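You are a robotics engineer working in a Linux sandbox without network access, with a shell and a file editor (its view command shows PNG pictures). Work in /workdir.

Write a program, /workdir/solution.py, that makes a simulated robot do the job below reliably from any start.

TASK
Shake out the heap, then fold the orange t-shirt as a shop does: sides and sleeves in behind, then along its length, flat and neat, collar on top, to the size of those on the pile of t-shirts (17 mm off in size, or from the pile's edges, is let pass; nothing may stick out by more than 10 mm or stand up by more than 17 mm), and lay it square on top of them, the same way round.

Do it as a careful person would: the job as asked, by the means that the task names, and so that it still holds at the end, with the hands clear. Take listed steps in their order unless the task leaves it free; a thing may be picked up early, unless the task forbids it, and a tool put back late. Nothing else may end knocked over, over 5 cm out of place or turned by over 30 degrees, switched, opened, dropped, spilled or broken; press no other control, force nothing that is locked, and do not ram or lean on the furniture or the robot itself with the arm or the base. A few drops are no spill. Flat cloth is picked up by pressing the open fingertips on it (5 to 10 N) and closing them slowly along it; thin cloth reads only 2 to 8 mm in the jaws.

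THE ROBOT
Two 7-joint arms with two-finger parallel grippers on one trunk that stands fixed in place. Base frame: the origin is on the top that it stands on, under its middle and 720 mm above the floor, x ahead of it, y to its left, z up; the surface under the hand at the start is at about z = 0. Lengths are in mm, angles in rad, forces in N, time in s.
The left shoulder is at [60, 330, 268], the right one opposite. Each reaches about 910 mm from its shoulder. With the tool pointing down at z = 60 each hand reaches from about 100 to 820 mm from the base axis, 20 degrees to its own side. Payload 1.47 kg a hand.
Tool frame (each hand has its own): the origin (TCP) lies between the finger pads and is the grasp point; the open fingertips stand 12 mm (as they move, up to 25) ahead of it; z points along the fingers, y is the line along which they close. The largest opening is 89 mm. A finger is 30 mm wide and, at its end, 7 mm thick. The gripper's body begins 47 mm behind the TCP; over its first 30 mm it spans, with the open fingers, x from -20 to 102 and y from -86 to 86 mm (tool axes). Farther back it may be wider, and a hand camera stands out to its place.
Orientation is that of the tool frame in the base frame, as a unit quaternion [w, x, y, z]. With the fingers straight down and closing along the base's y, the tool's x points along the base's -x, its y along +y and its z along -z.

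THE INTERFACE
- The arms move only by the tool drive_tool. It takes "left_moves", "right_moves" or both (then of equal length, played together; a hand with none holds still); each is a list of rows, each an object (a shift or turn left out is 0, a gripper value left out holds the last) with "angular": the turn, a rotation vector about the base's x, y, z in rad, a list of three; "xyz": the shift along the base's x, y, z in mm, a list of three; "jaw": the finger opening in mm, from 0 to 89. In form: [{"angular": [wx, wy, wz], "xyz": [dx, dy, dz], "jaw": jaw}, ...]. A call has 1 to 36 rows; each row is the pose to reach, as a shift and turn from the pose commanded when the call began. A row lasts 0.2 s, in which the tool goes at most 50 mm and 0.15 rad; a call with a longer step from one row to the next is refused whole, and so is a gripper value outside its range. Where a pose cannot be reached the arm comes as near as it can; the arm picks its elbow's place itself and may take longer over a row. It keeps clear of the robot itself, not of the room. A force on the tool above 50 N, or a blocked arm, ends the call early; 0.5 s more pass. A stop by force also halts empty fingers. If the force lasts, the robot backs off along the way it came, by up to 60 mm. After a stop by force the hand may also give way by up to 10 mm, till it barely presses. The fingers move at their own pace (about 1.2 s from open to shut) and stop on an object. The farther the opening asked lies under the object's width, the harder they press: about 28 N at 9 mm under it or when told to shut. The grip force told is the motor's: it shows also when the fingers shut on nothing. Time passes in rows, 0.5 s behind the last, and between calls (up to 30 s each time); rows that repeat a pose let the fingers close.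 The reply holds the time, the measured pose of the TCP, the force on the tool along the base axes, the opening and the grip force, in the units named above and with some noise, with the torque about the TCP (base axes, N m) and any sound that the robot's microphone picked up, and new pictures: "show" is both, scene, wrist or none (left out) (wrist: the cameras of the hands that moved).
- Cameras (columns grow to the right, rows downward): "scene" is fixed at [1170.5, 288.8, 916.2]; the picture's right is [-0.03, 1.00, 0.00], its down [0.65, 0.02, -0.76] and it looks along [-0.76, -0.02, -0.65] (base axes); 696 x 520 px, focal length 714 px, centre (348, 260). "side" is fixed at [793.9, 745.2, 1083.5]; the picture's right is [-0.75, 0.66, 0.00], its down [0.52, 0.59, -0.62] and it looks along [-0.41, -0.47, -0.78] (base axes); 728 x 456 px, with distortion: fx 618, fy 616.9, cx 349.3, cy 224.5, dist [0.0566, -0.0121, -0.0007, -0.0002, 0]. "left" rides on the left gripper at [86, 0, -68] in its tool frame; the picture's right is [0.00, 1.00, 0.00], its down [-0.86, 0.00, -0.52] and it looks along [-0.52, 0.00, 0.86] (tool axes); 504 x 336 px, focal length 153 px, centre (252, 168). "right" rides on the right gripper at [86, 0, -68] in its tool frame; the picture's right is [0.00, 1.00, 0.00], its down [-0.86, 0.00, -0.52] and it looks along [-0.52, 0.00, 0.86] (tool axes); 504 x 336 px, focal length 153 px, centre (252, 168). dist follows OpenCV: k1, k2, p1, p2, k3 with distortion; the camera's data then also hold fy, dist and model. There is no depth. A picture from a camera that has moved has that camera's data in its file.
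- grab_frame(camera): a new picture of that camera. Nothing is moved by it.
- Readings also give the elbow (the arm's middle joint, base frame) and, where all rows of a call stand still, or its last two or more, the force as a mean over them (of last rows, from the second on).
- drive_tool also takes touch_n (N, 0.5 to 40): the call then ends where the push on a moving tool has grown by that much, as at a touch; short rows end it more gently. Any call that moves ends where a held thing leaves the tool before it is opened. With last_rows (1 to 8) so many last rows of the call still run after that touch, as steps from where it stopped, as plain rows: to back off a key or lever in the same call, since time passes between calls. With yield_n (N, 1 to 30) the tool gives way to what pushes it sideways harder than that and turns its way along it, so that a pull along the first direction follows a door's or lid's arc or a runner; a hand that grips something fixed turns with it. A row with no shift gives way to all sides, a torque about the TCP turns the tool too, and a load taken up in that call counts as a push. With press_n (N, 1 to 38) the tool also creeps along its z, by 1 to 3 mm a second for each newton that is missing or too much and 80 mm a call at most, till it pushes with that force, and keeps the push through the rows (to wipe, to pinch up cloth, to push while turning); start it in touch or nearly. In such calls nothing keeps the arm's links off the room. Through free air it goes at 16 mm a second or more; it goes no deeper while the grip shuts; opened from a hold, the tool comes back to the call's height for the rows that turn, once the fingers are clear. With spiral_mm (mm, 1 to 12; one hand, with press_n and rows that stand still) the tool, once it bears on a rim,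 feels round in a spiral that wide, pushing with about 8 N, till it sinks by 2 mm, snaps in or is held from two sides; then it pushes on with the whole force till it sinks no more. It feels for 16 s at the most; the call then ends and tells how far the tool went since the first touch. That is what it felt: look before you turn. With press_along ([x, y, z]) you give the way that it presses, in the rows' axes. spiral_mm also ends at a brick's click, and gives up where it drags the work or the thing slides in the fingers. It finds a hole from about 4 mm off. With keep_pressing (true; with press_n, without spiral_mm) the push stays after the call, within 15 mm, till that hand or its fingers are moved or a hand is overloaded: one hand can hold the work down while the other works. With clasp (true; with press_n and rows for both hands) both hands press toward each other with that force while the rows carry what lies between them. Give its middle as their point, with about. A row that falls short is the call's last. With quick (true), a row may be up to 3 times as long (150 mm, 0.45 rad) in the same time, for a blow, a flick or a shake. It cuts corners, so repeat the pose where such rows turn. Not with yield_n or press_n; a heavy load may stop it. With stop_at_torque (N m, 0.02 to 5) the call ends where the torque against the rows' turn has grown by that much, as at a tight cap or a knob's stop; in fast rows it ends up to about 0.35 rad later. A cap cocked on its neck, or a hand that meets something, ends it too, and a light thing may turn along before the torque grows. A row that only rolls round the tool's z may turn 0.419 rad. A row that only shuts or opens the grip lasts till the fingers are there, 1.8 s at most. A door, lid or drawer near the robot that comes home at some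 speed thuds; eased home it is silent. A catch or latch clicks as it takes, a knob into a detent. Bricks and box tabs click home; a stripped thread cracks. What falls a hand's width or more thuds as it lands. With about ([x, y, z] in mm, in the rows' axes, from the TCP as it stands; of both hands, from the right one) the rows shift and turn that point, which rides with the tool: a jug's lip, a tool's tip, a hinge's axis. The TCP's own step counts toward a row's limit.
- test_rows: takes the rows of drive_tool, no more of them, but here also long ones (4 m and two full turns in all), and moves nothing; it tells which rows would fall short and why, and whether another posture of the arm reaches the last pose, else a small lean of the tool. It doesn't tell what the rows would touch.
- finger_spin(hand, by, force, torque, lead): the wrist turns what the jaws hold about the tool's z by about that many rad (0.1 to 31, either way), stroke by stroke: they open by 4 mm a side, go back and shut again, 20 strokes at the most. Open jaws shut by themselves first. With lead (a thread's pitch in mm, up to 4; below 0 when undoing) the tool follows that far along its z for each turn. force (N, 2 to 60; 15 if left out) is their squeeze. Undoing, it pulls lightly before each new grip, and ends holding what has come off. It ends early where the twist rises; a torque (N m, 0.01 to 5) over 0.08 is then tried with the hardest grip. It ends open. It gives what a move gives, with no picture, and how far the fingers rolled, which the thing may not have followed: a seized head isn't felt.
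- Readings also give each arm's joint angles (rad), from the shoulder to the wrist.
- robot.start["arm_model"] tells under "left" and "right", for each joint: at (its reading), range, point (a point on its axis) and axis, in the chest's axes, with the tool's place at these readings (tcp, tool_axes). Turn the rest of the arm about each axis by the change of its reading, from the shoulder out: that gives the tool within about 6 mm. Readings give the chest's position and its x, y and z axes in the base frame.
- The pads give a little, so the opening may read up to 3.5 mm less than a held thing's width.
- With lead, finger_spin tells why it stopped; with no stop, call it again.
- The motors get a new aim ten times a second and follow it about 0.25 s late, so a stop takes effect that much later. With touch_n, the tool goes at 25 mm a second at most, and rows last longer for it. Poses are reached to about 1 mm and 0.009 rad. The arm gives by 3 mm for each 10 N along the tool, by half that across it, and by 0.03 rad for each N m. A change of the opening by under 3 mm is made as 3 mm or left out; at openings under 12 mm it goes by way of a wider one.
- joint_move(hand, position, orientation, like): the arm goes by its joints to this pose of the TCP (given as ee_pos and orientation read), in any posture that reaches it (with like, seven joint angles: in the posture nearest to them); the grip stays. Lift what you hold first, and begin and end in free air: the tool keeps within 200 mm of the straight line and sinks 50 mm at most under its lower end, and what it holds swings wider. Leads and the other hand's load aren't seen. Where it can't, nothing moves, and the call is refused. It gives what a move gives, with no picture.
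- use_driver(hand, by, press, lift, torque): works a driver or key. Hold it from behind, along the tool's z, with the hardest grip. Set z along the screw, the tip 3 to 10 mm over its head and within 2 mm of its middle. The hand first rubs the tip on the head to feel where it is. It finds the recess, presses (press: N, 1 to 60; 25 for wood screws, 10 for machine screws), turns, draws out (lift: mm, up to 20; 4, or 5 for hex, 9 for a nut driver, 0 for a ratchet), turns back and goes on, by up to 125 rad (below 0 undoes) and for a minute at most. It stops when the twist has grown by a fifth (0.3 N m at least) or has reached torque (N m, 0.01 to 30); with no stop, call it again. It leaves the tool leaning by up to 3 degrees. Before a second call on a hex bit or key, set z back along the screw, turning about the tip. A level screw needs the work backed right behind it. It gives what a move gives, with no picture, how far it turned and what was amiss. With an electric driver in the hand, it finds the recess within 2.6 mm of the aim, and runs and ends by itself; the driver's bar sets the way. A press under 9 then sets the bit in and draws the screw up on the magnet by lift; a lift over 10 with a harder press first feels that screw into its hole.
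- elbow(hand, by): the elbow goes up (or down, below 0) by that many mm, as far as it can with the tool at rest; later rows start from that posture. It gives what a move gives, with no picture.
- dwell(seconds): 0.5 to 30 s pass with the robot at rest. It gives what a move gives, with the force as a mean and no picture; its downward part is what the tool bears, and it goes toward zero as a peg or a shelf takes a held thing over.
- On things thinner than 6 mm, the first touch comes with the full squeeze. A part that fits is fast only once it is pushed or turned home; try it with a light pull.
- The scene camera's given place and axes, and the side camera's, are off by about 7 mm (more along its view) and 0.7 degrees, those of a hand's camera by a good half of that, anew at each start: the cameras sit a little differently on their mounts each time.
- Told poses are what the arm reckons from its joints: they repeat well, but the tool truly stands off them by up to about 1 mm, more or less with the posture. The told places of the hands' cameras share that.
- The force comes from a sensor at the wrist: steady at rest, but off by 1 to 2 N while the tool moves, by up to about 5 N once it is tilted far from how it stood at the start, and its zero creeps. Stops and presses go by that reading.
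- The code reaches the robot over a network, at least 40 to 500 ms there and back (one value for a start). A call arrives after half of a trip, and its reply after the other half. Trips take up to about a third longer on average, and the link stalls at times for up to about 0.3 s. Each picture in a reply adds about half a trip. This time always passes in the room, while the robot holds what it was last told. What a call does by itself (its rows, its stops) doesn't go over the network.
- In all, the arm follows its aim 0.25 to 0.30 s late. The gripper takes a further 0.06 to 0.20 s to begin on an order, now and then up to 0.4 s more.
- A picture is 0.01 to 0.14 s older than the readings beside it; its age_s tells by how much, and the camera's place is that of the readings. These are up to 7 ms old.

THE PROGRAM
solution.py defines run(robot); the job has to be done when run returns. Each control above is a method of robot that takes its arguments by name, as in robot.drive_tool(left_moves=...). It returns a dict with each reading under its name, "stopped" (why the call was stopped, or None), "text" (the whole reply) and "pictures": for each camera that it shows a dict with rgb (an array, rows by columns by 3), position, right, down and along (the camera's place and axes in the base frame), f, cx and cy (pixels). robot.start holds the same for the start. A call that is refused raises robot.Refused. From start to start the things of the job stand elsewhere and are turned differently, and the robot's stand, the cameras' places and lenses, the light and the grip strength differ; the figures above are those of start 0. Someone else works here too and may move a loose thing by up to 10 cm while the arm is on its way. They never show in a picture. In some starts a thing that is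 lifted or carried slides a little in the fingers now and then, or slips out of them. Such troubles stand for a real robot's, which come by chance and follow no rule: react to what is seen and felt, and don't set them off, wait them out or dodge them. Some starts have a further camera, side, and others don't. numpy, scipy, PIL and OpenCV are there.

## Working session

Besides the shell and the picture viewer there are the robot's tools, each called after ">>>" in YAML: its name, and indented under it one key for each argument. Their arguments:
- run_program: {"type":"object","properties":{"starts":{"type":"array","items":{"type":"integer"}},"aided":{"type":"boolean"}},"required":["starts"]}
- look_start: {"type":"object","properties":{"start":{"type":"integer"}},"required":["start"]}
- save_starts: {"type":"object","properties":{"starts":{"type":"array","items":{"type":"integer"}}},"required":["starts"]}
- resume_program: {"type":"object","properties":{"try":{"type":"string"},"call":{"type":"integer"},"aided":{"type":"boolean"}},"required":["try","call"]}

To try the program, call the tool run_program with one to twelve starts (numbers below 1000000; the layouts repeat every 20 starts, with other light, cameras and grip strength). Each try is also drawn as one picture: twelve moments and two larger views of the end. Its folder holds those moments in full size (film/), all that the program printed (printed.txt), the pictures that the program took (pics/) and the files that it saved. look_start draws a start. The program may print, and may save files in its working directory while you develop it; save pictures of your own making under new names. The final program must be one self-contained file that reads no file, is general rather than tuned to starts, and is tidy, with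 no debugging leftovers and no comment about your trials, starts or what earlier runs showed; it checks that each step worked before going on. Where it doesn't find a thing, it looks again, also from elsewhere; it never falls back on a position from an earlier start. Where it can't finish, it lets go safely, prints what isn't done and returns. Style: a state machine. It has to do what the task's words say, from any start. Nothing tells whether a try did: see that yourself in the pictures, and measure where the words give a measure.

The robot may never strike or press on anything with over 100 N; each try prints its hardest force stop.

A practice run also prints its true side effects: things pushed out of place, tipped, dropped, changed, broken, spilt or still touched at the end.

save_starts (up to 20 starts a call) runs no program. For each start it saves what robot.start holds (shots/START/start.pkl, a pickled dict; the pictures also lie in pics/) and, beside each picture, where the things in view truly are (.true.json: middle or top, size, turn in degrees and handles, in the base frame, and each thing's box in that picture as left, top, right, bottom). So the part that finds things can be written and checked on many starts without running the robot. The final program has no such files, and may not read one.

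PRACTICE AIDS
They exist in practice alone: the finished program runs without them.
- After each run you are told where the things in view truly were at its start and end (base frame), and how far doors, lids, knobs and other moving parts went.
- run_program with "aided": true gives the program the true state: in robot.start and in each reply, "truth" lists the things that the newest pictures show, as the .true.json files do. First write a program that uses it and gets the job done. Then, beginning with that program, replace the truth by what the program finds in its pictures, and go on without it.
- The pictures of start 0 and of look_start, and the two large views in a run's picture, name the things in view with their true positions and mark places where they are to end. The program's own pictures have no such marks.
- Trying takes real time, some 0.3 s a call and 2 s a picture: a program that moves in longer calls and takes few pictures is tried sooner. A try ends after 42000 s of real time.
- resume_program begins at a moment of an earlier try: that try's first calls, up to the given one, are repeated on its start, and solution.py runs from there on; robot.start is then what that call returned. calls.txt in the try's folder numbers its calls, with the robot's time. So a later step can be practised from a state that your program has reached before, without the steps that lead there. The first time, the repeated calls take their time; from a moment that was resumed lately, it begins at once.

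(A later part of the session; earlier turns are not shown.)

```bash
cd /workdir; cat src/g_* src/h_*
```

```text
# ---------------------------------------------------------------- paths for handling cloth
# Every track begins with the four keys that take an edge and ends with the four that let it go.

GIVE = 3.2               # how far below a surface the hand aims so as to press on it
TIPS_HANG, TIPS_SPAN = 300.0, 390.0    # of a shirt that is held by its sleeves
SHAKE_HEIGHT = 520.0
DRAGS = (0.0, 70.0, 140.0, 200.0, 250.0)
# a fold springs back, so these are laid that much beyond where they are to lie
CORNER_LEAD, SLEEVE_LEAD, HEM_LEAD = 12.0, 14.0, 8.0
PACKET_INSET = 25.0      # from the packet's sides to the middle of the fingers


@dataclass(frozen=True)
class Pinch:
    """How an edge is taken or let go. The jaws meet at depth inside it; the open hand comes down with its middle
    at start, first slides on by tuck, and goes up by rise as it shuts. With a lean, the outer finger is the lower one."""
    opening: float
    start: float
    depth: float
    height: float
    lean: float = 0.0
    tuck: float = 0.0
    rise: float = 0.0

    def keys(self, edge, inward, base=0.0, free=0.0):
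        down, slid, shut = (key(edge + inside * direction(inward), base + self.height - GIVE, inward, self.lean, 0.0, free, opening)
                            for inside, opening in ((self.start, self.opening), (self.start + self.tuck, self.opening), (self.depth, 0)))
        return [key(down[..., :2], base + HOVER, inward, self.lean / 2, 0.0, 1.0, self.opening), down, slid, raised(shut, self.rise)]

    def release_keys(self, edge, inward, closing, base):
        """The keys in reverse, with the hand facing the way that is nearest to closing."""
        half_turns = np.pi * np.round((closing - inward) / np.pi)
        return [turned(keys, half_turns) for keys in self.keys(edge, inward, base + GIVE, free=1)[::-1]]


TAKE_TIP = Pinch(44, 28, 28, 4)
TAKE_EDGE = Pinch(36, 8, 24, 2.5)
TAKE_STRIP = Pinch(42, 10, 28, 1, 0.1, rise=2)
TAKE_PACKET = Pinch(54, 13, 35, 0, 0.2, rise=6)
DROP_TIP = Pinch(36, 0, 0, PILE_TOP + 18)
DROP_HEM = Pinch(28, 6, 24, 0, 0.5, 10)
DROP_FLAP = Pinch(28, 4, 24, 0, 0.7, 16)
DROP_STRIP = Pinch(28, 2, 28, 0, 0.7, 20)
DROP_PACKET = Pinch(28, -6, 35, 3, 0.6, 30)


def fold_track(take, drop, edge, goal, base, drawn=None):
    """An edge is taken, first drawn out if so asked, and folded over to the goal."""
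    inward, drawn = heading(goal - edge), edge if drawn is None else drawn
    height = 0.9 * (length(goal - drawn) / 2 - take.depth) + 8
    return track(*take.keys(edge, inward), key(drawn + take.depth * direction(inward), 12 + length(drawn - edge) / 7, inward),
                 key((drawn + goal) / 2, height, inward, free=np.clip(height / 150, 0, 1)),
                 *drop.release_keys(goal, inward + np.pi, inward, base))


def hang_tracks(take, drop, edges, inwards, toward, goals, trailing, hang, lead, base=0.0):
    """Lifts cloth by two grips (the left hand's first) till it hangs, and lays it down again so that it trails from the goals."""
    before, after = (wrap(heading(pair[0] - pair[1]) - np.pi / 2) for pair in (edges, goals))
    turn = after - before
    taken = [take.keys(edge, inward) for edge, inward in zip(edges, inwards)]
    lifted = [keys[-1][..., :2] + 0.5 * hang * direction(toward) for keys in taken]
    run_up = [goal + (hang + drop.depth + lead) * direction(trailing) for goal in goals]
    middle = (np.mean(lifted, 0) + np.mean(run_up, 0) + np.mean(goals, 0)) / 3
    tracks = []
    for keys, inward, goal, up, begin in zip(taken, inwards, goals, lifted, run_up):
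        first, last = up - np.mean(lifted, 0), begin - np.mean(run_up, 0)
        midway = (length(first) + length(last))[..., None] / 2 * direction(heading(first) + turn / 2)
        tracks.append(track(*keys, key(up, 0.75 * hang, inward, free=1),
                            key(middle + midway, base + 1.1 * hang + 50, inward + turn / 2, free=1),
                            key(begin, base + hang + 5, inward + turn, free=1),
                            *drop.release_keys(goal, trailing, inward + turn, base)))
    return tracks


def tips_tracks(tips, inwards, place):
    """From two tips of the heap to a lay that leaves the hem at the place's origin."""
    goals = place.world([TIPS_HANG, TIPS_SPAN / 2]), place.world([TIPS_HANG, -TIPS_SPAN / 2])
    swap = goals[0][..., 1:] < goals[1][..., 1:]
    goals = np.where(swap, goals[1], goals[0]), np.where(swap, goals[0], goals[1])
    tracks = hang_tracks(TAKE_TIP, DROP_TIP, tips, inwards, heading(place.origin - np.mean(tips, 0)), goals,
                         place.angle + np.pi, TIPS_HANG, 20)
    for keys in tracks:
        keys[..., 4, :3] = keys[..., 3, :3] + 220 * UP
        keys[..., 5, 2] = SHAKE_HEIGHT
        keys[..., 7:, 3:7] = keys[..., 6:7, 3:7]
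    return tracks


def hem_tracks(grips, inward, place, sides):
    """From the hem's corners (the left hand's first) to a lay with these on the given sides of the place."""
    half = length(grips[0] - grips[1]) / 2
    return hang_tracks(TAKE_EDGE, DROP_HEM, grips, (inward, inward), inward,
                       [place.world([0, side * half]) for side in sides], place.angle, BODY_LENGTH - TAKE_EDGE.depth, 20)


def flap_tracks(body, grips, base=6.0):
    """Folds points of a side edge, given in the body's frame, in over the back; base is what a sleeve comes to lie on."""
    tracks = []
    for station, out in grips:
        lead, under = (SLEEVE_LEAD, base) if station > BODY_LENGTH / 2 else (CORNER_LEAD, 6.0)
        tracks.append(fold_track(TAKE_EDGE, DROP_FLAP, body.world([station, out]),
                                 body.world([station, np.sign(out) * (FOLDED_WIDTH - lead) - out]), under))
    return tracks


def hem_over_tracks(strip, hems, reach, drag):
    """Draws the strip back by two points of its hem, given in its frame, and folds these up to the collar."""
    return [fold_track(TAKE_STRIP, DROP_STRIP, strip.world([a, b]), strip.world([reach + HEM_LEAD - drag, b]),
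                       14, strip.world([a - drag, b])) for a, b in hems]


def stack_jobs(packet, pile, grips, take=TAKE_PACKET):
    """The ways to turn the packet over onto the pile by the corners of its open end, where the fingers hold all
    its layers together. It is set on its fold at the pile's back edge and tipped forward from there."""
    hang, jobs = packet.size[0] - take.depth, []
    inward, drop = packet.angle + np.pi, replace(DROP_PACKET, depth=take.depth)
    for order in (grips, grips[::-1]):
        jobs.append([])
        for keys in hang_tracks(take, drop, [packet.world(grip) for grip in order], (inward, inward), inward,
                                [pile.world(np.multiply(grip, [1, -1])) for grip in order], pile.angle + np.pi, hang, -15, PILE_TOP):
            keys[..., 5:7, 4] = keys[..., 7:8, 4] * [0.3, 0.85]
            keys[..., 6, 2] += 10
            tipping = raised(0.38 * keys[..., 6, :] + 0.62 * keys[..., 7, :], 0.2 * hang)
            jobs[-1].append(np.concatenate([keys[..., :7, :], tipping[..., None, :], keys[..., 7:, :]], -2))
    return jobs


class Places:
    """Rates the places on the table where the shirt might lie, as frames at the middle of its hem."""

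    def __init__(self, planner):
        self.planner, self.folding = planner, None
        x, y, angle = np.meshgrid(np.arange(160, 560, 15.0), np.arange(-330, 331, 15.0), np.radians(np.arange(0, 360, 6.0)))
        self.all = Frame(np.stack([x.ravel(), y.ravel()], 1), angle.ravel())

    def _intrusions(self, places, points):
        """How far these points of the shirt lie on the pile, beyond the table, and against the robot or other things."""
        room, ahead, left, worst = self.planner.room, places.ahead, places.left, -np.inf
        for a, b in points:
            at = places.origin + a * ahead + b * left
            against = np.maximum(-self.planner.foot_distance(at), 20 - room.clutter_distance(at))
            worst = np.maximum(worst, [-self.planner.pile.distance(at), room.table.distance(at), against])
        return worst

    def _shortlist(self, reach, parts, count, surcharge=0.0):
        """The places at which the parts (points, room that they need, weights) lie best; and what they cost."""
        places = Frame(self.all.origin - reach / 2 * self.all.ahead, self.all.angle)
        cost = sum(np.array(weights) @ np.maximum(self._intrusions(places, points) + room, 0) for points, room, weights in parts)
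        chosen, crowded = [], cost + surcharge
        for _ in range(count):
            chosen.append(np.argmin(crowded))
            apart = np.hypot(length(self.all.origin - self.all.origin[chosen[-1]]), 200 * wrap(places.angle - places.angle[chosen[-1]]))
            crowded += 25 * np.exp(-(apart / 40) ** 2) + 1e3 * (apart == 0)
        return Frame(places.origin[chosen], places.angle[chosen]), cost[chosen]

    def _choose(self, places, batches, turns):
        """The best place and its plan, from batches of (tracks for all places, their costs)."""
        jobs = [job for tracks, _ in batches for job in zip(*tracks)]
        plan, best = self.planner.best_of_many(jobs, np.concatenate([cost for _, cost in batches]), orders=[HANDS], turns=turns)
        place = best % len(places.angle)
        return Frame(places.origin[place], places.angle[place]), plan

    def plan_shaking(self, tips, inwards):
        """The right hand rather takes the tip that lies more to the right and, of two in line, the farther one."""
        places, costs = self.for_shaking()
        batches = [(tips_tracks(tips[::order], inwards[::order], places), costs - 15 * order * unit(tips[0] - tips[1]) @ direction(1.8))
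                   for order in (1, -1)]
        return self._choose(places, batches, np.array([0, 1, 0.5, -0.5]) * np.pi)

    def plan_spreading(self, grips, inward, face_up):
        """Lays the shirt face down at a place for folding; grips are the hem's left and right corners."""
        self.folding = self.folding or self.for_folding()
        places, costs = self.folding
        sides = np.array(SIDES) * (-1 if face_up else 1)
        return self._choose(places, [(hem_tracks(grips[::order], inward, places, sides[::order]), costs) for order in (1, -1)], (0.0, np.pi))

    def plan_turning(self, grips, inward):
        """Lays the shirt crosswise before the robot, from where either hand can take either corner of its hem."""
        places, costs = self.for_shaking(100 * np.abs(np.cos(self.all.angle)))
        return self._choose(places, [(hem_tracks(grips[::order], inward, places, SIDES[::way]), costs)
                                     for order in (1, -1) for way in (1, -1)], (0.0, np.pi))

    def for_shaking(self, surcharge=0.0):
        """Places at which the shirt can trail from its sleeves and be taken up by its hem."""
        half = BODY_WIDTH / 2
        places, cost = self._shortlist(TIPS_HANG, [
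            (grid([-25, 30, 60], [-half - 10, -80, 0, 80, half + 10]), 15, (1, 1, 1)),
            (grid(np.linspace(60, TIPS_HANG, 5), np.linspace(-half, half, 7)), 0, (0.7, 0.3, 3)),
            (grid([TIPS_HANG], [-TIPS_SPAN / 2, TIPS_SPAN / 2]), 10, (0.3, 0.3, 3))], 60, surcharge)
        taking = [track(*TAKE_EDGE.keys(places.world([20, side * (half - 20)]), places.angle)) for side in SIDES]
        return places, cost - self.planner.promises(taking)

    def for_folding(self):
        """Places at which the shirt can be laid out, folded and turned over onto the pile."""
        half, line, along = BODY_WIDTH / 2, FOLDED_WIDTH / 2, np.linspace(0, BODY_LENGTH, 12)
        grips = np.array([[40, half], SLEEVE_TIP])
        carrying_turn = np.abs(wrap(self.planner.pile.angle + np.pi - self.all.angle))
        places, cost = self._shortlist(BODY_LENGTH, [
            (grid(along, [-line, -30, 30, line]), 8, (1, 1, 1)),
            (grid(0.95 * along, [-half, half]), 0, (0.25, 0.25, 1)),
            (np.vstack([grips, grips * [1, -1]]), 12, (1, 1, 1)),
            (grid([300, 360, 420], [-225, 225]), 0, (0.15, 0.15, 0.2))], 70, 200 * np.maximum(carrying_turn - 1.7, 0))
        scores = [self.planner.promises(flap_tracks(places, grips * [1, side])) for side in SIDES]
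        scores.append(np.max([self._length_promises(places, drag) for drag in DRAGS[::2]], 0))
        return places, cost - np.minimum(scores, 8).sum(0)

    def _after_folding(self, strips, reach, drag):
        """The ways to stack the packets that these strips will make, and what the packets' places cost."""
        size = np.array([reach / 2 + 6, FOLDED_WIDTH])
        packet = Box(strips.world([reach - drag - size[0] / 2, 0]), strips.angle, size)
        grips = grid([size[0] / 2], np.array(SIDES) * (size[1] / 2 - PACKET_INSET))
        outline = grid(np.linspace(-0.5, 0.6, 5) * size[0], [-size[1] / 2, size[1] / 2])
        cost = 0.03 * drag + np.array([1.5, 0.7, 1]) @ np.maximum(self._intrusions(packet, outline) + 5, 0)
        return stack_jobs(packet, self.planner.pile, grips), cost

    def _length_promises(self, strips, drag):
        jobs, cost = self._after_folding(strips, BODY_LENGTH, drag)
        hems = grid([0.0], np.array(SIDES) * (FOLDED_WIDTH / 2 - 24))
        return np.minimum(self.planner.promises(hem_over_tracks(strips, hems, BODY_LENGTH, drag)),
                          np.max([self.planner.promises(job, orders=[HANDS]) for job in jobs], 0)) - cost

    def plan_length_fold(self, strip, hems):
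        """How far the strip is best drawn back so that it can be folded and then stacked, and the plan for the fold."""
        options = []
        for drag in DRAGS:
            jobs, cost = self._after_folding(strip, strip.reach, drag)
            plan = self.planner.best_plan([hem_over_tracks(strip, hems, strip.reach, drag)], tries=2)[0]
            if plan.margin >= TIGHTEST:
                cost -= self.planner.best_plan(jobs, tries=3, orders=[HANDS])[0].score
            options.append((plan.score - cost - 1e3 * (plan.margin < TIGHTEST), drag, plan))
        return max(options, key=lambda option: option[0])[1:]

# ---------------------------------------------------------------- handling cloth

HOLDING = 0.6            # the least opening that means cloth in the jaws


class Handling:
    """Carries out planned tracks: takes the cloth, carries it and lets it go."""

    def __init__(self, hands, eyes):
        self.hands, self.eyes = hands, eyes
        self.keys = {}

    def holds(self):
        return all(HOLDING < self.hands.width(hand) < 34 for hand in self.keys)

    def _go(self, pick, paces, **options):
        return self.hands.follow({hand: np.array(pick(keys)) for hand, keys in self.keys.items()}, paces, **options)

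    def take(self, plan, patch):
        """Presses the fingertips on the cloth, closes them along it and lifts it a little."""
        if plan.margin < TIGHTEST:
            raise Setback("the hands have no room to take the shirt there")
        self.keys = {hand: keys.copy() for hand, keys in plan.keys.items()}
        self.hands.travel(plan.starts)
        if any(has_moved(patch, self.eyes.snap(hand)) for hand in self.keys):
            raise Setback("the shirt has been moved")
        if self._go(lambda k: [raised(k[1], 22), raised(k[1], 8), k[1]], (STEADY, 8, 4)):
            raise Setback("a hand met something on its way down")
        self.hands.press(self.keys)
        for hand, keys in self.keys.items():
            keys[1:4, 2] += self.hands.fingertips(hand)[2] - keys[1, 2]

        def closing(k):
            steps = np.linspace(k[2], k[3], 5)
            steps[1:4, 7] = np.maximum(steps[1:4, 7], 13)
            return [*steps, k[3], k[3], raised(k[3], 4), raised(k[3], 22)]

        self._go(closing, 10)
        if not self.holds():
            self._go(lambda k: [raised(k[3], GIVE), raised(k[2], GIVE), raised(k[1], GIVE), k[0]], (10, 4, 8, STEADY))
            raise Setback("the fingers did not catch the cloth")

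    def carry(self, first, last, paces):
        """Goes through these keys of the track; tells whether the cloth is still in every hand."""
        while first <= last:
            stopped = self._go(lambda k: k[first:last + 1], np.atleast_1d(paces)[first - last - 1:])
            if not stopped:
                break
            if "left the tool" not in stopped:
                raise Setback(f"a hand was stopped ({stopped})")
            hand, keys = next(iter(self.keys.items()))
            here, legs = self.hands.fingertips(hand), keys[first - 1:last + 1, :3]
            first += int(np.argmin(length(legs[:-1] - here) + length(legs[1:] - here) - length(np.diff(legs, axis=0))))
        return self.holds()

    def spread(self, index, slack=10.0, most=420.0):
        """Draws the hands apart till the cloth between them is taut, and keeps that span for the rest of the track."""
        def set_span(span):
            left, right = (self.keys[hand][index:, :2] for hand in HANDS)
            apart = unit(left - right) * (span - length(left[0] - right[0])) / 2
            left += apart
            right -= apart

        set_span(most)
        self._go(lambda k: [k[index]], 5, touch_n=3)
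        span = length(self.hands.fingertips("left") - self.hands.fingertips("right")) - slack
        set_span(span)
        self._go(lambda k: [k[index]], STEADY)
        return span

    def release(self):
        held = self.holds()
        self._go(lambda k: [k[-3], k[-3], k[-2], raised(k[-2], 30), k[-1]], (3, FAST, 12, 15, FAST))
        self.keys = {}
        if not held:
            raise Setback("the shirt slipped from the fingers")

    def let_go(self):
        """Lowers whatever the hands still hold, opens them and takes them up."""
        holding = [hand for hand in self.keys if HOLDING < self.hands.width(hand) < 34]
        self.keys = {}
        if holding:
            drops = {hand: max(self.hands.fingertips(hand)[2] - PILE_TOP - 30, 0) for hand in holding}
            shares = np.linspace(0, 1, int(max(drops.values()) / FAST) + 2)[1:]
            self.hands.drive({hand: [{"xyz": [0.0, 0.0, -float(drop * share)]} for share in shares] for hand, drop in drops.items()})
            self.hands.set_jaws(50, holding)
        self.hands.rise(HOVER + 30)


# ---------------------------------------------------------------- the job

class Job:
    """The state machine. Each state looks, acts on what it sees, and names the next state."""

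    def __init__(self, robot):
        self.planner = Planner(robot.start)
        self.hands = Hands(robot, self.planner)
        self.eyes = Eyes(robot, self.hands, self.planner)
        self.cloth = Handling(self.hands, self.eyes)
        self.places = Places(self.planner)
        self.pile = self.patch = self.hem = self.body = self.laid = None
        self.shakes = self.lifts = 0
        self.folded = []

    def run(self):
        state, setbacks = "survey", 0
        while state != "done":
            try:
                state = getattr(self, state)()
            except Setback as setback:
                print(f"{state}: {setback}")
                self.cloth.let_go()
                setbacks += 1
                if setbacks > 5:
                    return
                state = {"shake_out": "inspect", "spread": "inspect", "open_sleeves": "inspect"}.get(state, state)
        self.hands.travel({hand: self.planner.rests[hand][0] for hand in HANDS})

    def look_at_pile(self, near):
        for _ in range(2):
            pile = find_pile(self.eyes.look(near, 240)[0], near)
            if pile is not None and length(pile.origin - near) < 40:
                self.pile = pile
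                self.planner.pile = Box(pile.origin, pile.angle, pile.size + 20, PILE_TOP)
                return
            near = near if pile is None else pile.origin
        raise Setback("the pile is not to be seen")

    def look_at_shirt(self, centre=None, size=None, z=3.0):
        """Looks from straight above, and once more if the shirt is not where it was expected."""
        for _ in range(3):
            if centre is None:
                low, high = self.patch.outline.min(0), self.patch.outline.max(0)
                centre, size = (low + high) / 2, (high - low).max()
            patch = find_shirt(self.eyes.look(centre, size), self.eyes.room.table, self.pile, centre, z=z)
            if patch is None:
                raise Setback("the shirt is not to be seen")
            self.patch = patch
            if length(patch.outline - centre).max() < 0.75 * size + 60:
                break
            centre = None
        return self.patch

    def survey(self):
        views = self.eyes.survey()
        chart = Chart([400, 0], 600, 5.0)
        pixels = [view.project(at_height(chart.points, PILE_TOP)) for view in views]
        yellow = sum(view.sample(view.yellow, p) for view, p in zip(views, pixels))
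        top = chart.blob(chart.opened((yellow > 1.5) & (self.eyes.room.table.distance(chart.points) < 0), 25))
        if top is None:
            raise Setback("the pile is not to be seen")
        self.look_at_pile(top.centre)
        self.patch = find_shirt(views, self.eyes.room.table, self.pile, [400, 0], 600, step=3.0)
        if self.patch is None:
            raise Setback("the shirt is not to be seen")
        self.expected = None, None
        return "inspect"

    def inspect(self):
        patch = self.look_at_shirt(*self.expected)
        self.expected = None, None
        hems = find_hems(patch)
        if self.laid is not None:
            hems = [hem for hem in hems if abs(wrap(hem[1].angle - self.laid.angle)) < 0.4] or [(0, self.laid)]
        if not hems or not self.shakes:
            return "shake_out"
        self.hem = hems[0][1]
        if self.laid is None:
            return "spread"
        self.body, self.laid = fit_body(patch, self.hem), None
        if patch.print_area > 800 or not body_lies_open(self.body):
            return "spread"
        if not sleeves_lie_open(patch, self.body) and self.lifts < 2:
            return "open_sleeves"
        self.folded = []
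        return "fold_sides"

    def shake_out(self):
        tips = tip_pairs(self.patch)[0]
        place, plan = self.places.plan_shaking(tips, np.array([way_in(self.patch, tip) for tip in tips]))
        self.cloth.take(plan, self.patch)
        self.expected = place.world([TIPS_HANG / 2, 0]), 450
        self.shake_and_lay(max(length(tips[0] - tips[1]) - 56, 290), 3)
        self.shakes += 1
        return "inspect"

    def shake_and_lay(self, span, times):
        left, right = (self.cloth.keys[hand][5:, :2] for hand in HANDS)
        apart = unit(left - right) * (span - length(left - right))[:, None] / 2
        left += apart
        right -= apart
        if self.cloth.carry(4, 5, FAST):
            self.cloth.spread(5)
            self.hands.shake([0, 0, -100], times)
        self.cloth.carry(6, 7, (FAST, STEADY))
        self.cloth.release()

    def spread(self):
        grips = hem_grips(self.patch, self.hem)
        place, plan = self.places.plan_spreading(grips, self.hem.angle, self.patch.print_area > 800)
        self.cloth.take(plan, self.patch)
        self.expected = place.world([BODY_LENGTH / 2, 0]), 480
        self.shake_and_lay(length(grips[0] - grips[1]) - 10, 2)
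        self.laid, self.lifts = place, 0
        return "inspect"

    def open_sleeves(self):
        self.lifts += 1
        jobs = [shoulder_tracks(self.body, end_points(self.patch, self.body, np.array(SIDES) * grip, 1)) for grip in SHOULDER_GRIPS]
        self.cloth.take(self.planner.best_plan(jobs, 6 * np.arange(len(jobs)))[0], self.patch)
        self.expected, self.laid = (self.body.world([BODY_LENGTH / 2, 0]), 480), self.body
        self.cloth.carry(4, 5, (FAST, STEADY))
        self.cloth.release()
        return "inspect"

    def fold_sides(self):
        if self.folded:
            patch = self.look_at_shirt(self.body.world([BODY_LENGTH / 2, 0]), 440, z=5.0)
            self.body = fit_strip(patch, self.body, self.folded)
        todo = [side for side in SIDES if side not in self.folded]
        if not todo:
            return "fold_length"
        side = min(todo, key=lambda s: self.pile.distance(self.body.world([BODY_LENGTH / 2, s * BODY_WIDTH / 2])))
        stations = np.arange(34, 120, 4.0)
        inside = self.eyes.room.table.distance(self.body.world(grid(stations, [side * BODY_WIDTH / 2]))) < -16
        station = stations[np.argmax(inside)]
        edge = np.array([station, np.nanmedian(self.patch.extent(self.body, station + np.array([-8, 0, 8]), 1, side))])
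        self.fold(flap_tracks(self.body, edge, sleeve_end(self.patch, self.body, side), side * FOLDED_WIDTH / 2, 6 + 6 * len(self.folded)))
        self.folded.append(side)
        return "fold_sides"

    def fold(self, tracks):
        self.cloth.take(self.planner.best_plan([tracks])[0], self.patch)
        self.cloth.carry(4, 6, min(STEADY, length(tracks[-1][6, :2] - tracks[-1][4, :2]) / 9))
        self.cloth.release()

    def fold_length(self):
        strip = self.body
        hems = strip.local(hem_grips(self.patch, strip, 24))
        batch = Frame(strip.origin[None], np.array([strip.angle]))
        drag = max(DRAGS, key=lambda d: self.places.length_scores(batch, strip.reach, d)[0])
        self.fold(hem_over_tracks(strip, hems, strip.reach, drag))
        self.body = Body(strip.world([strip.reach / 2 - drag, 0]), strip.angle, strip.width, strip.reach / 2)
        return "stack"

    def stack(self):
        self.look_at_pile(self.pile.origin)
        patch = self.look_at_shirt(self.body.world([self.body.reach / 2, 0]), 240, z=10.0)
        packet = square_up(patch, self.body.angle)
        jobs = stack_jobs(packet, self.pile, *packet_grips(packet.size))
        self.cloth.take(self.planner.best_plan(jobs, orders=[HANDS])[0], patch)
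        self.cloth.carry(4, 7, (STEADY, STEADY, STEADY, 22))
        self.cloth.release()
        return "check"

    def check(self):
        self.look_at_shirt(self.pile.origin, 240, z=PILE_TOP + 10)
        return "done"


def run(robot):
    Job(robot).run()
```

```bash
cd /workdir; for f in build.sh head.py logwrap.py whyhook.py trace.py xlib.py x4.py replay.py stereo.py says.py ed.py; do echo "=== $f"; cat dev/$f; done; for f in /tmp/relax2.py /tmp/relax4.py /tmp/ch.py /tmp/sd.py /tmp/fb.py /tmp/face.py; do echo "=== $f"; cat $f; done
```

```text
=== build.sh
#!/bin/sh
# build.sh out [extra files]
out=$1; shift
cat /workdir/dev/head.py /workdir/src/?_*.py /workdir/dev/logwrap.py /workdir/dev/whyhook.py /workdir/dev/trace.py "$@" > $out
=== head.py
import os as _o
for _k in('OMP_NUM_THREADS','OPENBLAS_NUM_THREADS'): _o.environ[_k]='1'
=== logwrap.py
import json as _json, time as _time, os as _os, re as _re
import numpy as _np
def start_no():
    m=_re.search(r'start(\d+)',_os.getcwd())
    return int(m.group(1)) if m else -1
class Logged:
    """development only: writes every call and reply to log.jsonl"""
    def __init__(s,robot):
        s._r=robot; s.start=robot.start; s.Refused=robot.Refused; s._f=open('log.jsonl','w'); s._t=_time.time(); s._n=0
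        s._w('start',{},robot.start)
    def _w(s,name,k,r):
        d={a:b for a,b in r.items() if a!='pictures'}
        d['pics']=list(r.get('pictures') or {})
        s._f.write(_json.dumps({'n':s._n,'call':name,'args':k,'real':round(_time.time()-s._t,1),'r':d},default=lambda o:o.tolist() if hasattr(o,'tolist') else str(o))+'\n'); s._f.flush()
    def say(s,*a):
        s._f.write(_json.dumps({'n':s._n,'call':'say','text':' '.join(str(x) for x in a)})+'\n'); s._f.flush()
    def __getattr__(s,name):
        f=getattr(s._r,name)
        def g(**k):
            try: r=f(**k)
            except s.Refused as e:
                s._w(name,k,{'refused':str(e)}); raise
            s._n+=1; s._w(name,k,r); return r
        return g
=== whyhook.py

def why(P,plan):
    out=[]; B={h:P.arms[h].balls(q) for h,q in plan.starts.items()}; K=np.array(list(plan.keys.values())); c=np.maximum(steps_between(K,30.,.13),1)
    for h,k in plan.keys.items():
        m,_,b=P.rate(h,k[None],c); B[h]=b[0]; m=m[0]; at=np.interp(np.arange(len(m)),np.concatenate([[0],np.cumsum(c)]),np.arange(len(c)+1))
        for j,n in enumerate('joint self post table room pile miss'.split()):
            if m[:,j].min()<4: out.append(f'{h[0]}:{n} {m[:,j].min():.0f}@{at[m[:,j].argmin()]:.1f}')
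    v=P.between_arms(B)
    if v.min()<4: out.append(f'arms {v.min():.0f}@{at[v.argmin()]:.1f}')
    return f"{plan.margin:.0f}/{plan.cost:.0f} {''.join(h[0] for h in plan.keys)} "+' '.join(out)
=== trace.py

# ======== development only
import sys as _sys
def _trace(robot):
    say=robot.say
    r1=lambda v:np.round(v,1).tolist() if not isinstance(v,str) else v
    def wrap_state(name):
        f=getattr(Job,name)
        def g(self):
            say('STATE',name,'t',self.hands.reading.get('t'),'real',round(_time.time()-robot._t))
            if _time.time()-robot._t>LIMIT and name not in('check',): say('out of time'); return 'done'
            try: return f(self)
            except Setback as e: say('SETBACK',name,e); raise
        setattr(Job,name,g)
    for n in STATES: wrap_state(n)
    take=Handling.take
    def take2(self,plan,patch,*a,**k):
        say('PLAN',why(self.hands.planner,plan),'from',[np.round(t[3,:2]).tolist() for t in plan.keys.values()],'to',[np.round(t[-4,:2]).tolist() for t in plan.keys.values()],'lean/pitch',[np.round(t[[3,-4],4:6],2).ravel().tolist() for t in plan.keys.values()])
        return take(self,plan,patch,*a,**k)
    Handling.take=take2
    look=Job.look_at_shirt
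    def look2(self,*a,**k):
        p=look(self,*a,**k); np.savez_compressed(f'patch{robot._n:03d}.npz',outline=p.outline,z=k.get('z',3.))
        say('LOOK area',round(p.area),'print',round(p.print_area)); return p
    Job.look_at_shirt=look2
    for name in('fit_body','fit_strip','square_up'):
        def mk(name,f):
            def g(*a,**k):
                b=f(*a,**k); say(name,{n:r1(np.degrees(v) if n=='angle' else v) for n,v in vars(b).items()}); return b
            return g
        globals()[name]=mk(name,globals()[name])
STATES=['survey','inspect','shake_out','spread','open_sleeves','fold_sides','fold_length','stack','check']
LIMIT=4200
def variant(s): pass
def run(robot):
    robot=Logged(robot); variant(start_no()); _trace(robot)
    Job(robot).run()
=== xlib.py
# ======== experiment helpers
def truth_of(job,cams=('scene','left','right')):
    for c in cams:
        r=job.hands.robot.grab_frame(camera=c)
        for t in r.get('truth') or []:
            if t['name'].startswith('orange'): return t
def report(job,tag,F,t=None):
    t=t or truth_of(job)
    if t is None: job.hands.robot.say('TRUE',tag,'none'); return None
    P=np.array(t['own_corners']+[t['neck']],float); L=np.column_stack([F.local(P),P[:,2]])
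    L=np.vstack([L[:2][np.argsort(-L[:2,1])],L[2:4][np.argsort(-L[2:4,1])],L[4:]])
    job.hands.robot.say('TRUE',tag,np.round(L).astype(int).tolist(),'top',t['top_z'],'open',t['lies_open']); return L
def true_body(t):
    P=np.array(t['own_corners'],float)[:,:2]; o=P[:2].mean(0); n=np.array(t['neck'],float)[:2]
    return Body(o,heading(n-o),length(P[0]-P[1]),length(n-o)+20)
def true_tips(t,F):
    L=F.local(np.array(t['own_corners'],float)[2:]); return dict(zip(SIDES,L[np.argsort(-L[:,1])]))
=== x4.py
RUNS=[62,67,87,49,51,55,48,25,33,26,30,39]
LIMIT=8000
I=RUNS.index(start_no()) if start_no() in RUNS else start_no()%12
SHOW={'on':False}
_drive=Hands.drive
def _d(s,rows,**o):
    if SHOW['on'] and not o.get('press_n'): o['show']='wrist'
    return _drive(s,rows,**o)
Hands.drive=_d
_look=Job.look_at_shirt
def look(self,*a,**k):
    p=_look(self,*a,**k); return p
def scan(job,tag,F):
    job.hands.robot.say('SCAN',tag); job.eyes.sidestep(job.eyes.looking); return report(job,tag,F,truth_of(job,(job.eyes.looking,'scene')))
_moved=has_moved
_take=Handling.take
def take(self,plan,patch):
    tr=self.hands.travel
    def travel(g): tr(g); self.hands.robot.say('TEST',self.hands.falls_short(self.keys))
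    self.hands.travel=travel
    try: _take(self,plan,patch)
    finally: del self.hands.travel
    for h in self.keys: self.hands.robot.grab_frame(camera=h)
    self.hands.robot.say('JAWS',[self.hands.width(h) for h in self.keys])
Handling.take=take
def sleeves_lie_open(p,b): return True
EDGES=[(Pinch(36,8,24,2.5),Pinch(28,6,24,0,.45,6)),(Pinch(30,4,17,2.5),Pinch(26,-1,17,0,.45,6)),(Pinch(36,8,24,2.5),Pinch(28,6,24,0,.7,14)),(Pinch(30,4,17,2.5),Pinch(26,-1,17,0,.7,14))]
STRIPS=[(Pinch(42,10,28,1,.1),Pinch(30,8,28,0,.45,6)),(Pinch(34,4,19,1,.1),Pinch(28,0,19,0,.45,6)),(Pinch(42,10,28,1,.1),Pinch(30,8,28,0,.7,14)),(Pinch(34,4,19,1,.1),Pinch(28,0,19,0,.7,14))]
def release_shown(job):
    SHOW['on']=True; c=job.cloth
    try:
        held=c.holds(); c._go(lambda k:[k[-3],k[-3]],(3,FAST)); c._go(lambda k:[k[-2],raised(k[-2],30)],(12,15)); SHOW['on']=False; c._go(lambda k:[k[-1]],FAST); c.keys={}
        if not held: job.hands.robot.say('SLIPPED')
    finally: SHOW['on']=False
def do_fold(job,jobs,costs=None):
    plan,n=job.planner.best_plan(jobs,25*np.arange(len(jobs)) if costs is None else costs); job.hands.robot.say('JOB',n); tr=jobs[n]
    job.cloth.take(plan,job.patch); SHOW['on']=True
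    try: job.cloth.carry(4,6,min(STEADY,length(tr[-1][6,:2]-tr[-1][4,:2])/9))
    finally: SHOW['on']=False
    release_shown(job)
def fold_sides(self):
    say=self.hands.robot.say
    if self.folded:
        patch=self.look_at_shirt(self.body.world([220,0]),440,z=5.); self.body=fit_strip(patch,self.body,self.folded)
    b=self.body; scan(self,f'sides{len(self.folded)}',b)
    todo=[s for s in SIDES if s not in self.folded]
    if not todo: return 'fold_length'
    side=min(todo,key=lambda s:self.pile.distance(b.world([220,s*159]))); n=len(self.folded)
    edges=[(np.array([st,np.nanmedian(self.patch.extent(b,st+np.array([-8,0,8]),1,side))]),.2*(st-30)) for st in (30,55,85,120)]
    edges=[e for e in edges if self.eyes.room.table.distance(b.world(e[0]))<-16]; cuffs=sleeve_grips(self.patch,b,side)
    v0,v1=(I+2*n)%4,(I+1+n)%4; jobs=[]; costs=[]; used=[]
    def tr(e,v,base):
        t=fold_track(*EDGES[v],b.world(e),b.world([e[0],side*FOLDED_WIDTH/2]),base)
        if self.pile.distance(b.world(e))<-14: t[:5,2]+=PILE_TOP
        return t
    for k,vs in enumerate(((v0,v1),(v0%2,v1%2))):
        for (e0,c0),(e1,c1) in itertools.product(edges,cuffs):
            jobs.append([tr(e0,vs[0],6),tr(e1,vs[1],6+6*n)]); costs.append(20*k+c0+.6*c1); used.append((vs,np.round([e0,e1]).tolist()))
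    rough=self.planner.promises([np.array(r) for r in zip(*jobs)])-np.array(costs); few=sorted(set(np.argsort(-rough)[:5])|{0})
    say('SIDE',side,[used[i] for i in few])
    do_fold(self,[jobs[i] for i in few],np.array(costs)[few]); self.folded.append(side); return 'fold_sides'
Job.fold_sides=fold_sides
def fold_length(self):
    g=globals(); v=(I+I//4)%4; strip=self.body; hems=strip.local(hem_grips(self.patch,strip,24)); batch=Frame(strip.origin[None],np.array([strip.angle]))
    drag=max(DRAGS,key=lambda d:self.places.length_scores(batch,strip.reach,d)[0]); self.hands.robot.say('HALF variant',v,'drag',drag); jobs=[]
    for w in(v,v%2): g['TAKE_STRIP'],g['DROP_STRIP']=STRIPS[w]; jobs.append(hem_over_tracks(strip,hems,strip.reach,drag))
    do_fold(self,jobs)
    self.body=Body(strip.world([strip.reach/2-drag,0]),strip.angle,strip.width,strip.reach/2); return 'stack'
Job.fold_length=fold_length
def stack(self):
    g=globals(); self.look_at_pile(self.pile.origin)
    patch=self.look_at_shirt(self.body.world([self.body.reach/2,0]),240,z=10.); packet=square_up(patch,self.body.angle); scan(self,'packet',packet)
    end,lean=(1,-1)[I%2],(.45,.9)[I//2%2]
    for end,lean in((end,lean),(end,.45),(-end,.45)):
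        g['DROP_PACKET']=Pinch(40,0,30,0,lean,20); grips,inw=packet_grips(packet.size,end); grips=end_points(patch,packet,np.array(grips)[:,1],end)
        plan=self.planner.best_plan(stack_jobs(packet,self.pile,list(grips),inw),orders=[HANDS])[0]
        if plan.margin>=TIGHTEST: break
    self.hands.robot.say('STACK end',end,'lean',lean); self.held=grips
    self.cloth.take(plan,patch); SHOW['on']=True
    try:
        for i in(4,5,6,7): self.cloth.carry(i,i,STEADY if i<7 else 22); self.hands.robot.grab_frame(camera='scene')
    finally: SHOW['on']=False
    release_shown(self); return 'check'
Job.stack=stack
def check(self):
    self.look_at_shirt(self.pile.origin,240,z=PILE_TOP+15); scan(self,'stacked',self.pile); self.hands.robot.grab_frame(camera='scene')
    for rnd,(share,opening) in enumerate(((.85,0),(-.85,60))):
        tr=[]
        for a,b in self.held:
            P=self.pile.world([a*share,b]); k=key(P,PILE_TOP+30,self.pile.angle+rnd*np.pi/2,opening=opening); tr.append(track(raised(k,90),k,k,k,k,k,k,raised(k,90)))
        plan=self.planner.best_plan([tr],tries=0)[0]
        if plan.margin>TIGHTEST and _time.time()-self.hands.robot._t<LIMIT+300:
            c=self.cloth; c.keys=plan.keys; self.hands.travel(plan.starts); self.hands.set_jaws(opening); c._go(lambda k:[k[1]],20)
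            for _ in range(2): self.hands.drive({h:[{}]*4 for h in HANDS},press_n=10,press_along=[0.,0.,-1.])
            self.hands.robot.say('PAT',[np.round(self.hands.fingertips(h)).tolist() for h in HANDS],[np.round(self.hands.force(h)[2]) for h in HANDS])
            c._go(lambda k:[k[0]],30); c.keys={}; self.look_at_shirt(self.pile.origin,240,z=PILE_TOP+15); scan(self,'patted',self.pile)
    return 'done'
Job.check=check
_spread=Job.spread
def spread(self):
    self.n_spread=getattr(self,'n_spread',0)+1
    if self.n_spread>2 and self.body is not None and self.patch.print_area<800: self.folded=[]; return 'fold_sides'
    return _spread(self)
Job.spread=spread
=== replay.py
"""rebuilds the planner of a run from its pictures"""
import sys; sys.path.insert(0,'/workdir/dev')
from env import *; exec(source('abcdefgh'))
exec(open('/workdir/dev/whyhook.py').read())
import strip
def view_of(f):
    p=strip.load(f); p['rgb']=p['rgb'][...,::-1]; return f.split('_')[-1][:-4],View(p)
def patch_of(f):
    o=np.load(f)['outline']; ch=Chart(o.mean(0),480,1.5); m=cv2.fillPoly(np.zeros(ch.points.shape[:2],'u1'),[np.round((o-ch.corner)/1.5).astype('i4')],1)
    p=ch.blob(m); p.print_mask=m*0>0; return p
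class Run:
    def __init__(s,d):
        s.d=d; s.E,s.F=strip.picfiles(d); s.P=Planner(s.E[0]['r']); s.V=[view_of(g[0]) for n,g in list(s.F.items())[1:9]]
        s.P.room=Room(s.V); b=[eval(t[10:]) for n,t in s.said('square_up')][1]
        s.pile=Box(np.array(b['origin']),np.radians(b['angle']),np.array(b['size']),42.); s.P.pile=Box(s.pile.origin,s.pile.angle,s.pile.size+20,42.)
    def said(s,w): return [(e['n'],e['text']) for e in s.E if e['call']=='say' and e['text'].startswith(w)]
    def joints(s,n):
        r=[e['r'] for e in s.E if e['call']!='say' and e['n']<=n and 'left_joint angles' in e['r']][-1]
        return {h:np.array(r[h+'_joint angles']) for h in HANDS}
    def patch(s,n): return patch_of(f'{s.d}/patch{n:03d}.npz')
    def frame(s,w,i=-1):
        n,t=s.said(w)[i]; b=eval(t[len(w)+1:]); return n,Body(np.array(b['origin']),np.radians(b['angle']),b['width'],b['reach'])
=== stereo.py
"""stereo.py out run... : height map of the stacked shirt from the last look and its sidestep"""
import sys; sys.path.insert(0,'/workdir/dev')
from strip import *
from scipy import ndimage as ni
def pile_of(E):
    d=None
    for e in E:
        if e['call']=='say' and e['text'].startswith('square_up'): d=eval(e['text'][10:])
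        if e['call']=='say' and e['text'].startswith('STATE inspect'): return np.array(d['origin']),np.radians(d['angle'])
def heights(A,B,c,a,size=300,res=1.5,zs=np.arange(-10,110,2.),win=7):
    def t(p,z):
        g=top(p,c,size,res,z,a).astype('f'); g=np.log(g[...,2]+g[...,1]+8); g=cv2.GaussianBlur(g,(0,0),.8)-cv2.GaussianBlur(g,(0,0),5); return g/np.sqrt(cv2.GaussianBlur(g*g,(0,0),4)+1e-5)
    C=np.array([cv2.GaussianBlur((t(A,z)-t(B,z))**2,(0,0),win) for z in zs]); i=C.argmin(0).clip(1,len(zs)-2); y,x=np.indices(i.shape)
    l,m,r=C[i-1,y,x],C[i,y,x],C[i+1,y,x]; return zs[i]+((l-r)/(2*(l+r-2*m)+1e-9)).clip(-1,1)*(zs[1]-zs[0])
if __name__=='__main__':
  rows=[]
  for d in sys.argv[2:]:
    E,F=picfiles(d); c,a=pile_of(E); n,state,f,o,z=[l for l in looks(d) if l[1]=='check'][0]; cam=f.split('_')[-1]
    g=[x for k,v in F.items() if k>n for x in v if x.endswith(cam)][0]; A,B=load(f),load(g)
    H=heights(A,B,c,a); im=top(A,c,300,1.5,62,a); r=im.astype('f')+4; m=ni.binary_erosion(ni.binary_fill_holes(ni.binary_opening(np.log(r[...,2]/r[...,1])>.3,iterations=2)),iterations=6); m[:,:38]=m[:,-38:]=m[:22]=m[-22:]=False
    print(d,np.round(np.percentile(H[m],[10,25,50,75,90,99])),'true top',[e['text'].split('top')[-1] for e in E if e['call']=='say' and 'TRUE stacked' in e['text']][:1])
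    col=cv2.applyColorMap(((H-40)*255/50).clip(0,255).astype('u1'),cv2.COLORMAP_JET); col[~m]//=4
    rows.append(cv2.resize(np.vstack([im,col]),None,fx=1.5,fy=1.5))
  cv2.imwrite(sys.argv[1],np.hstack(rows))
=== says.py
import sys,json,glob
for pat in sys.argv[1:]:
  for d in sorted(glob.glob(pat)):
    print('==',d)
    for l in open(d+'/log.jsonl'):
        e=json.loads(l)
        if e['call']=='say': print(' ',e['n'],e['text'].replace(', ',',').replace('.0,',',').replace('.0]',']')[:260])
        elif e['r'].get('stopped') or 'refused' in e['r']: print(' ',e['n'],'  !',(e['r'].get('stopped') or e['r']['refused'])[:110])
=== ed.py
def sub(f,a,b,n=1):
    f='/workdir/src/'+f if not f.startswith('/') else f
    s=open(f).read(); assert s.count(a)>=1,(f,a); assert n==0 or s.count(a)==n,(f,a,s.count(a)); open(f,'w').write(s.replace(a,b))
=== /tmp/relax2.py
_pp=Places.plan_spreading; _ps=Places.plan_shaking; _last={}
def _a(s,*a): r=_ps(s,*a); _last['p']=r[0]; _last['k']=.75; return r
def _b(s,*a): r=_pp(s,*a); _last['p']=r[0]; _last['k']=1; return r
Places.plan_shaking=_a; Places.plan_spreading=_b
def _tele(f):
    def g(s,*a):
        try: return f(s,*a)
        finally:
            c=s.hands.robot._r.cloth; p=_last['p']; x=p.world(c.uv*[_last['k'],-1]); c.x=at_height(x,np.maximum(c.ground(at_height(x,0)),0)+2); c.v*=0; c.calm=99
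    return g
Job.shake_out=_tele(Job.shake_out); Job.spread=_tele(Job.spread)
=== /tmp/relax4.py
=== /tmp/ch.py
exec(open('/workdir/dev/replay.py').read())
RoomP=Room
exec(open('/workdir/dev/study.py').read().split("exec(source('abc'))")[1].split('W,L,FW')[0]); RoomT=Room; Room=RoomP
def setup(s):
    if isinstance(s,str):
        R=Run(s); P=R.P; room=P.room; V=[v for h,v in R.V][::-1]; p=find_shirt(V,room.table,R.pile,[400,0],600,step=3.); pts=room.chart.points
        room.find_clutter(V,room.chart.grown(p.covers(pts),50)|(R.pile.distance(pts)<50)|(P.foot_distance(pts)<50)); return P
    l=LAY[s]; P=Planner(pickle.load(open(f'shots/{s}/start.pkl','rb'))); P.room=RoomT(l); P.room.clutter_distance=lambda p:500+0*p[...,0]
    P.pile=Box(np.array(l['pile'])*1.,np.radians(l['pyaw']+90),np.array([235.,198]),42)
    P.room.table=Box(P.room.F.world([-600,-400]),l['ang'],np.array([1200,800.])); P.room.rack=Box(P.room.F.world([-531-400+25,357]),l['ang'],np.array([800,714.])); return P
def chain(P,F):
    pl=Places(P); t=time.time(); F=Body(F.origin,F.angle,318,432)
    for side in SIDES:
        G=[(np.array([a,side*159.]),np.array([c,side*d])) for a in(30,55,85,120) for c,d in((325,215),(305,205),(345,200))]
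        p,n=P.best_of_many([flap_tracks(F,g) for g in G],np.array([.15*(g[0][0]-30)+.6*(215-abs(g[1][1])) for g in G])); print('   side',side,n,why(P,p))
    d,p=pl.plan_length_fold(F,grid([0.],[66.,-66])); print('   half',d,why(P,p))
    jobs,c=pl._after_folding(F,432,d); p,n=P.best_plan(jobs,orders=[HANDS]); print('   stack',round(c),why(P,p),np.round([k[-4,4] for k in p.keys.values()],2),f'{time.time()-t:.0f}s',flush=True)
if __name__=='__main__':
  for s in sys.argv[1:]:
    P=setup(int(s) if s.isdigit() else s); t=time.time(); places,cost=Places(P).for_folding(); i=np.argmin(cost); F=Frame(places.origin[i],places.angle[i])
    print('==',s,np.round(F.origin),round(np.degrees(F.angle)),'cost',round(cost[i]),f'{time.time()-t:.0f}s'); chain(P,F)
=== /tmp/sd.py
__name__='x'; exec(open('/tmp/ch.py').read())
for s in sys.argv[1:]:
    P=setup(int(s)); pl=Places(P); places,cost=pl.for_folding(); print('==',s); grips=np.array([[40,159],SLEEVE_TIP]); t=time.time()
    for i in np.argsort(cost)[:22]:
        F=Frame(places.origin[i],places.angle[i]); row=''
        for side in SIDES:
            jobs=[flap_tracks(F,np.array([[a,159*side],[c,d*side]])) for a,c,d in((40,325,215),(100,325,215),(40,285,195),(100,355,195))]
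            raw=P.best_plan(jobs[:1],tries=0)[0].margin; p,n=P.best_plan(jobs,[0,10,15,20],tries=3); row+=f' | raw {raw:.0f} j{n} {why(P,p)[:48]}'
        print(np.round(F.origin),round(np.degrees(F.angle)),round(cost[i]),row,flush=True)
    print(time.time()-t)
=== /tmp/fb.py
exec(open('/workdir/dev/pt.py').read())
import strip
def runs():
  for d in sorted(glob.glob('runs/01[012]_*')):
    E=[json.loads(l) for l in open(d+'/log.jsonl')]
    for i,e in enumerate(E):
        if e['call']=='say' and e['text'].startswith('fit_body'):
            n=e['n']; t=None
            for x in E[max(0,i-4):i+8]:
                if x['call']!='say':
                    for y in x['r'].get('truth') or []:
                        if y['name'].startswith('orange'): t=y
            if t is None or t['lies_open']<.85: continue
            b=eval(e['text'][9:]); yield d,n,patch_of(f'{d}/patch{n:03d}.npz'),t,Frame(np.array(b['origin']),np.radians(b['angle']))
out=[]
for d,n,p,t,F in runs():
    P=np.array(t['own_corners'],float)[:,:2]; o=P[:2].mean(0); T=Frame(o,heading(np.array(t['neck'][:2])-o))
    b=fit_body(p,F); e=lambda a:420*wrap(a-T.angle)
    st=np.linspace(25,230,22); sl=[fit_line(st,p.extent(b,st,1,s))[1] for s in SIDES]; ac=np.linspace(-130,130,27); hs=fit_line(ac,p.extent(b,ac,0,-1))[1]
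    pts=b.local(p.chart.points[p.mask]); cen=np.arctan2(*pts[(pts[:,0]>120)&(pts[:,0]<240)].mean(0)[::-1])
    row=[e(b.angle),e(b.angle+sl[0]),e(b.angle+sl[1]),e(b.angle+np.mean(sl)),e(b.angle-hs),e(b.angle+cen)]; row.append(np.median([row[0],row[3],row[4]])); out.append(row)
    print(d[5:],n,np.round(row),'origin',np.round(T.local(b.origin)),round(b.width),round(b.reach))
print(np.sqrt((np.array(out)**2).mean(0)).round(1),np.abs(out).max(0).round())
=== /tmp/face.py
exec(open('/workdir/dev/pt.py').read())
import strip
for d in sorted(glob.glob('runs/01[012]_*')):
    try: L=strip.looks(d)[1]
    except Exception as e: continue
    n,state,f,o,z=L; p=patch_of(f'{d}/patch{n:03d}.npz'); H=find_hems(p)
    if not H: print(d,'no hem',np.round(sharp_corners(p)).tolist()); continue
    F=H[0][1]; pic=strip.load(f); pic['rgb']=pic['rgb'][...,::-1]; v=View(pic)
    A,B=np.meshgrid(np.arange(0,340,2.),np.arange(-110,111,2.)); pix=v.project(at_height(F.world(np.stack([A,B],-1)),5))
    pale=(v.sample(v.pale,pix)>.5)&(np.abs(B)<50); g=np.log(v.sample(v.brightness,pix)+5); g=cv2.GaussianBlur(g,(0,0),1); dark=cv2.morphologyEx(g,cv2.MORPH_BLACKHAT,np.ones((7,7)))
    reach=np.nanmedian(p.extent(F,np.linspace(-110,110,23),0,1)); reg=(A>90)&(A<215)
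    print(d,round(H[0][0],2),'reach',reach,'pale',np.round(np.percentile(A[pale],[3,50])) if pale.any() else None,'dark',np.round(np.percentile(dark[reg],[90,97]),3),'plain',np.round(np.percentile(dark[(A>15)&(A<80)],[90,97]),3))
```

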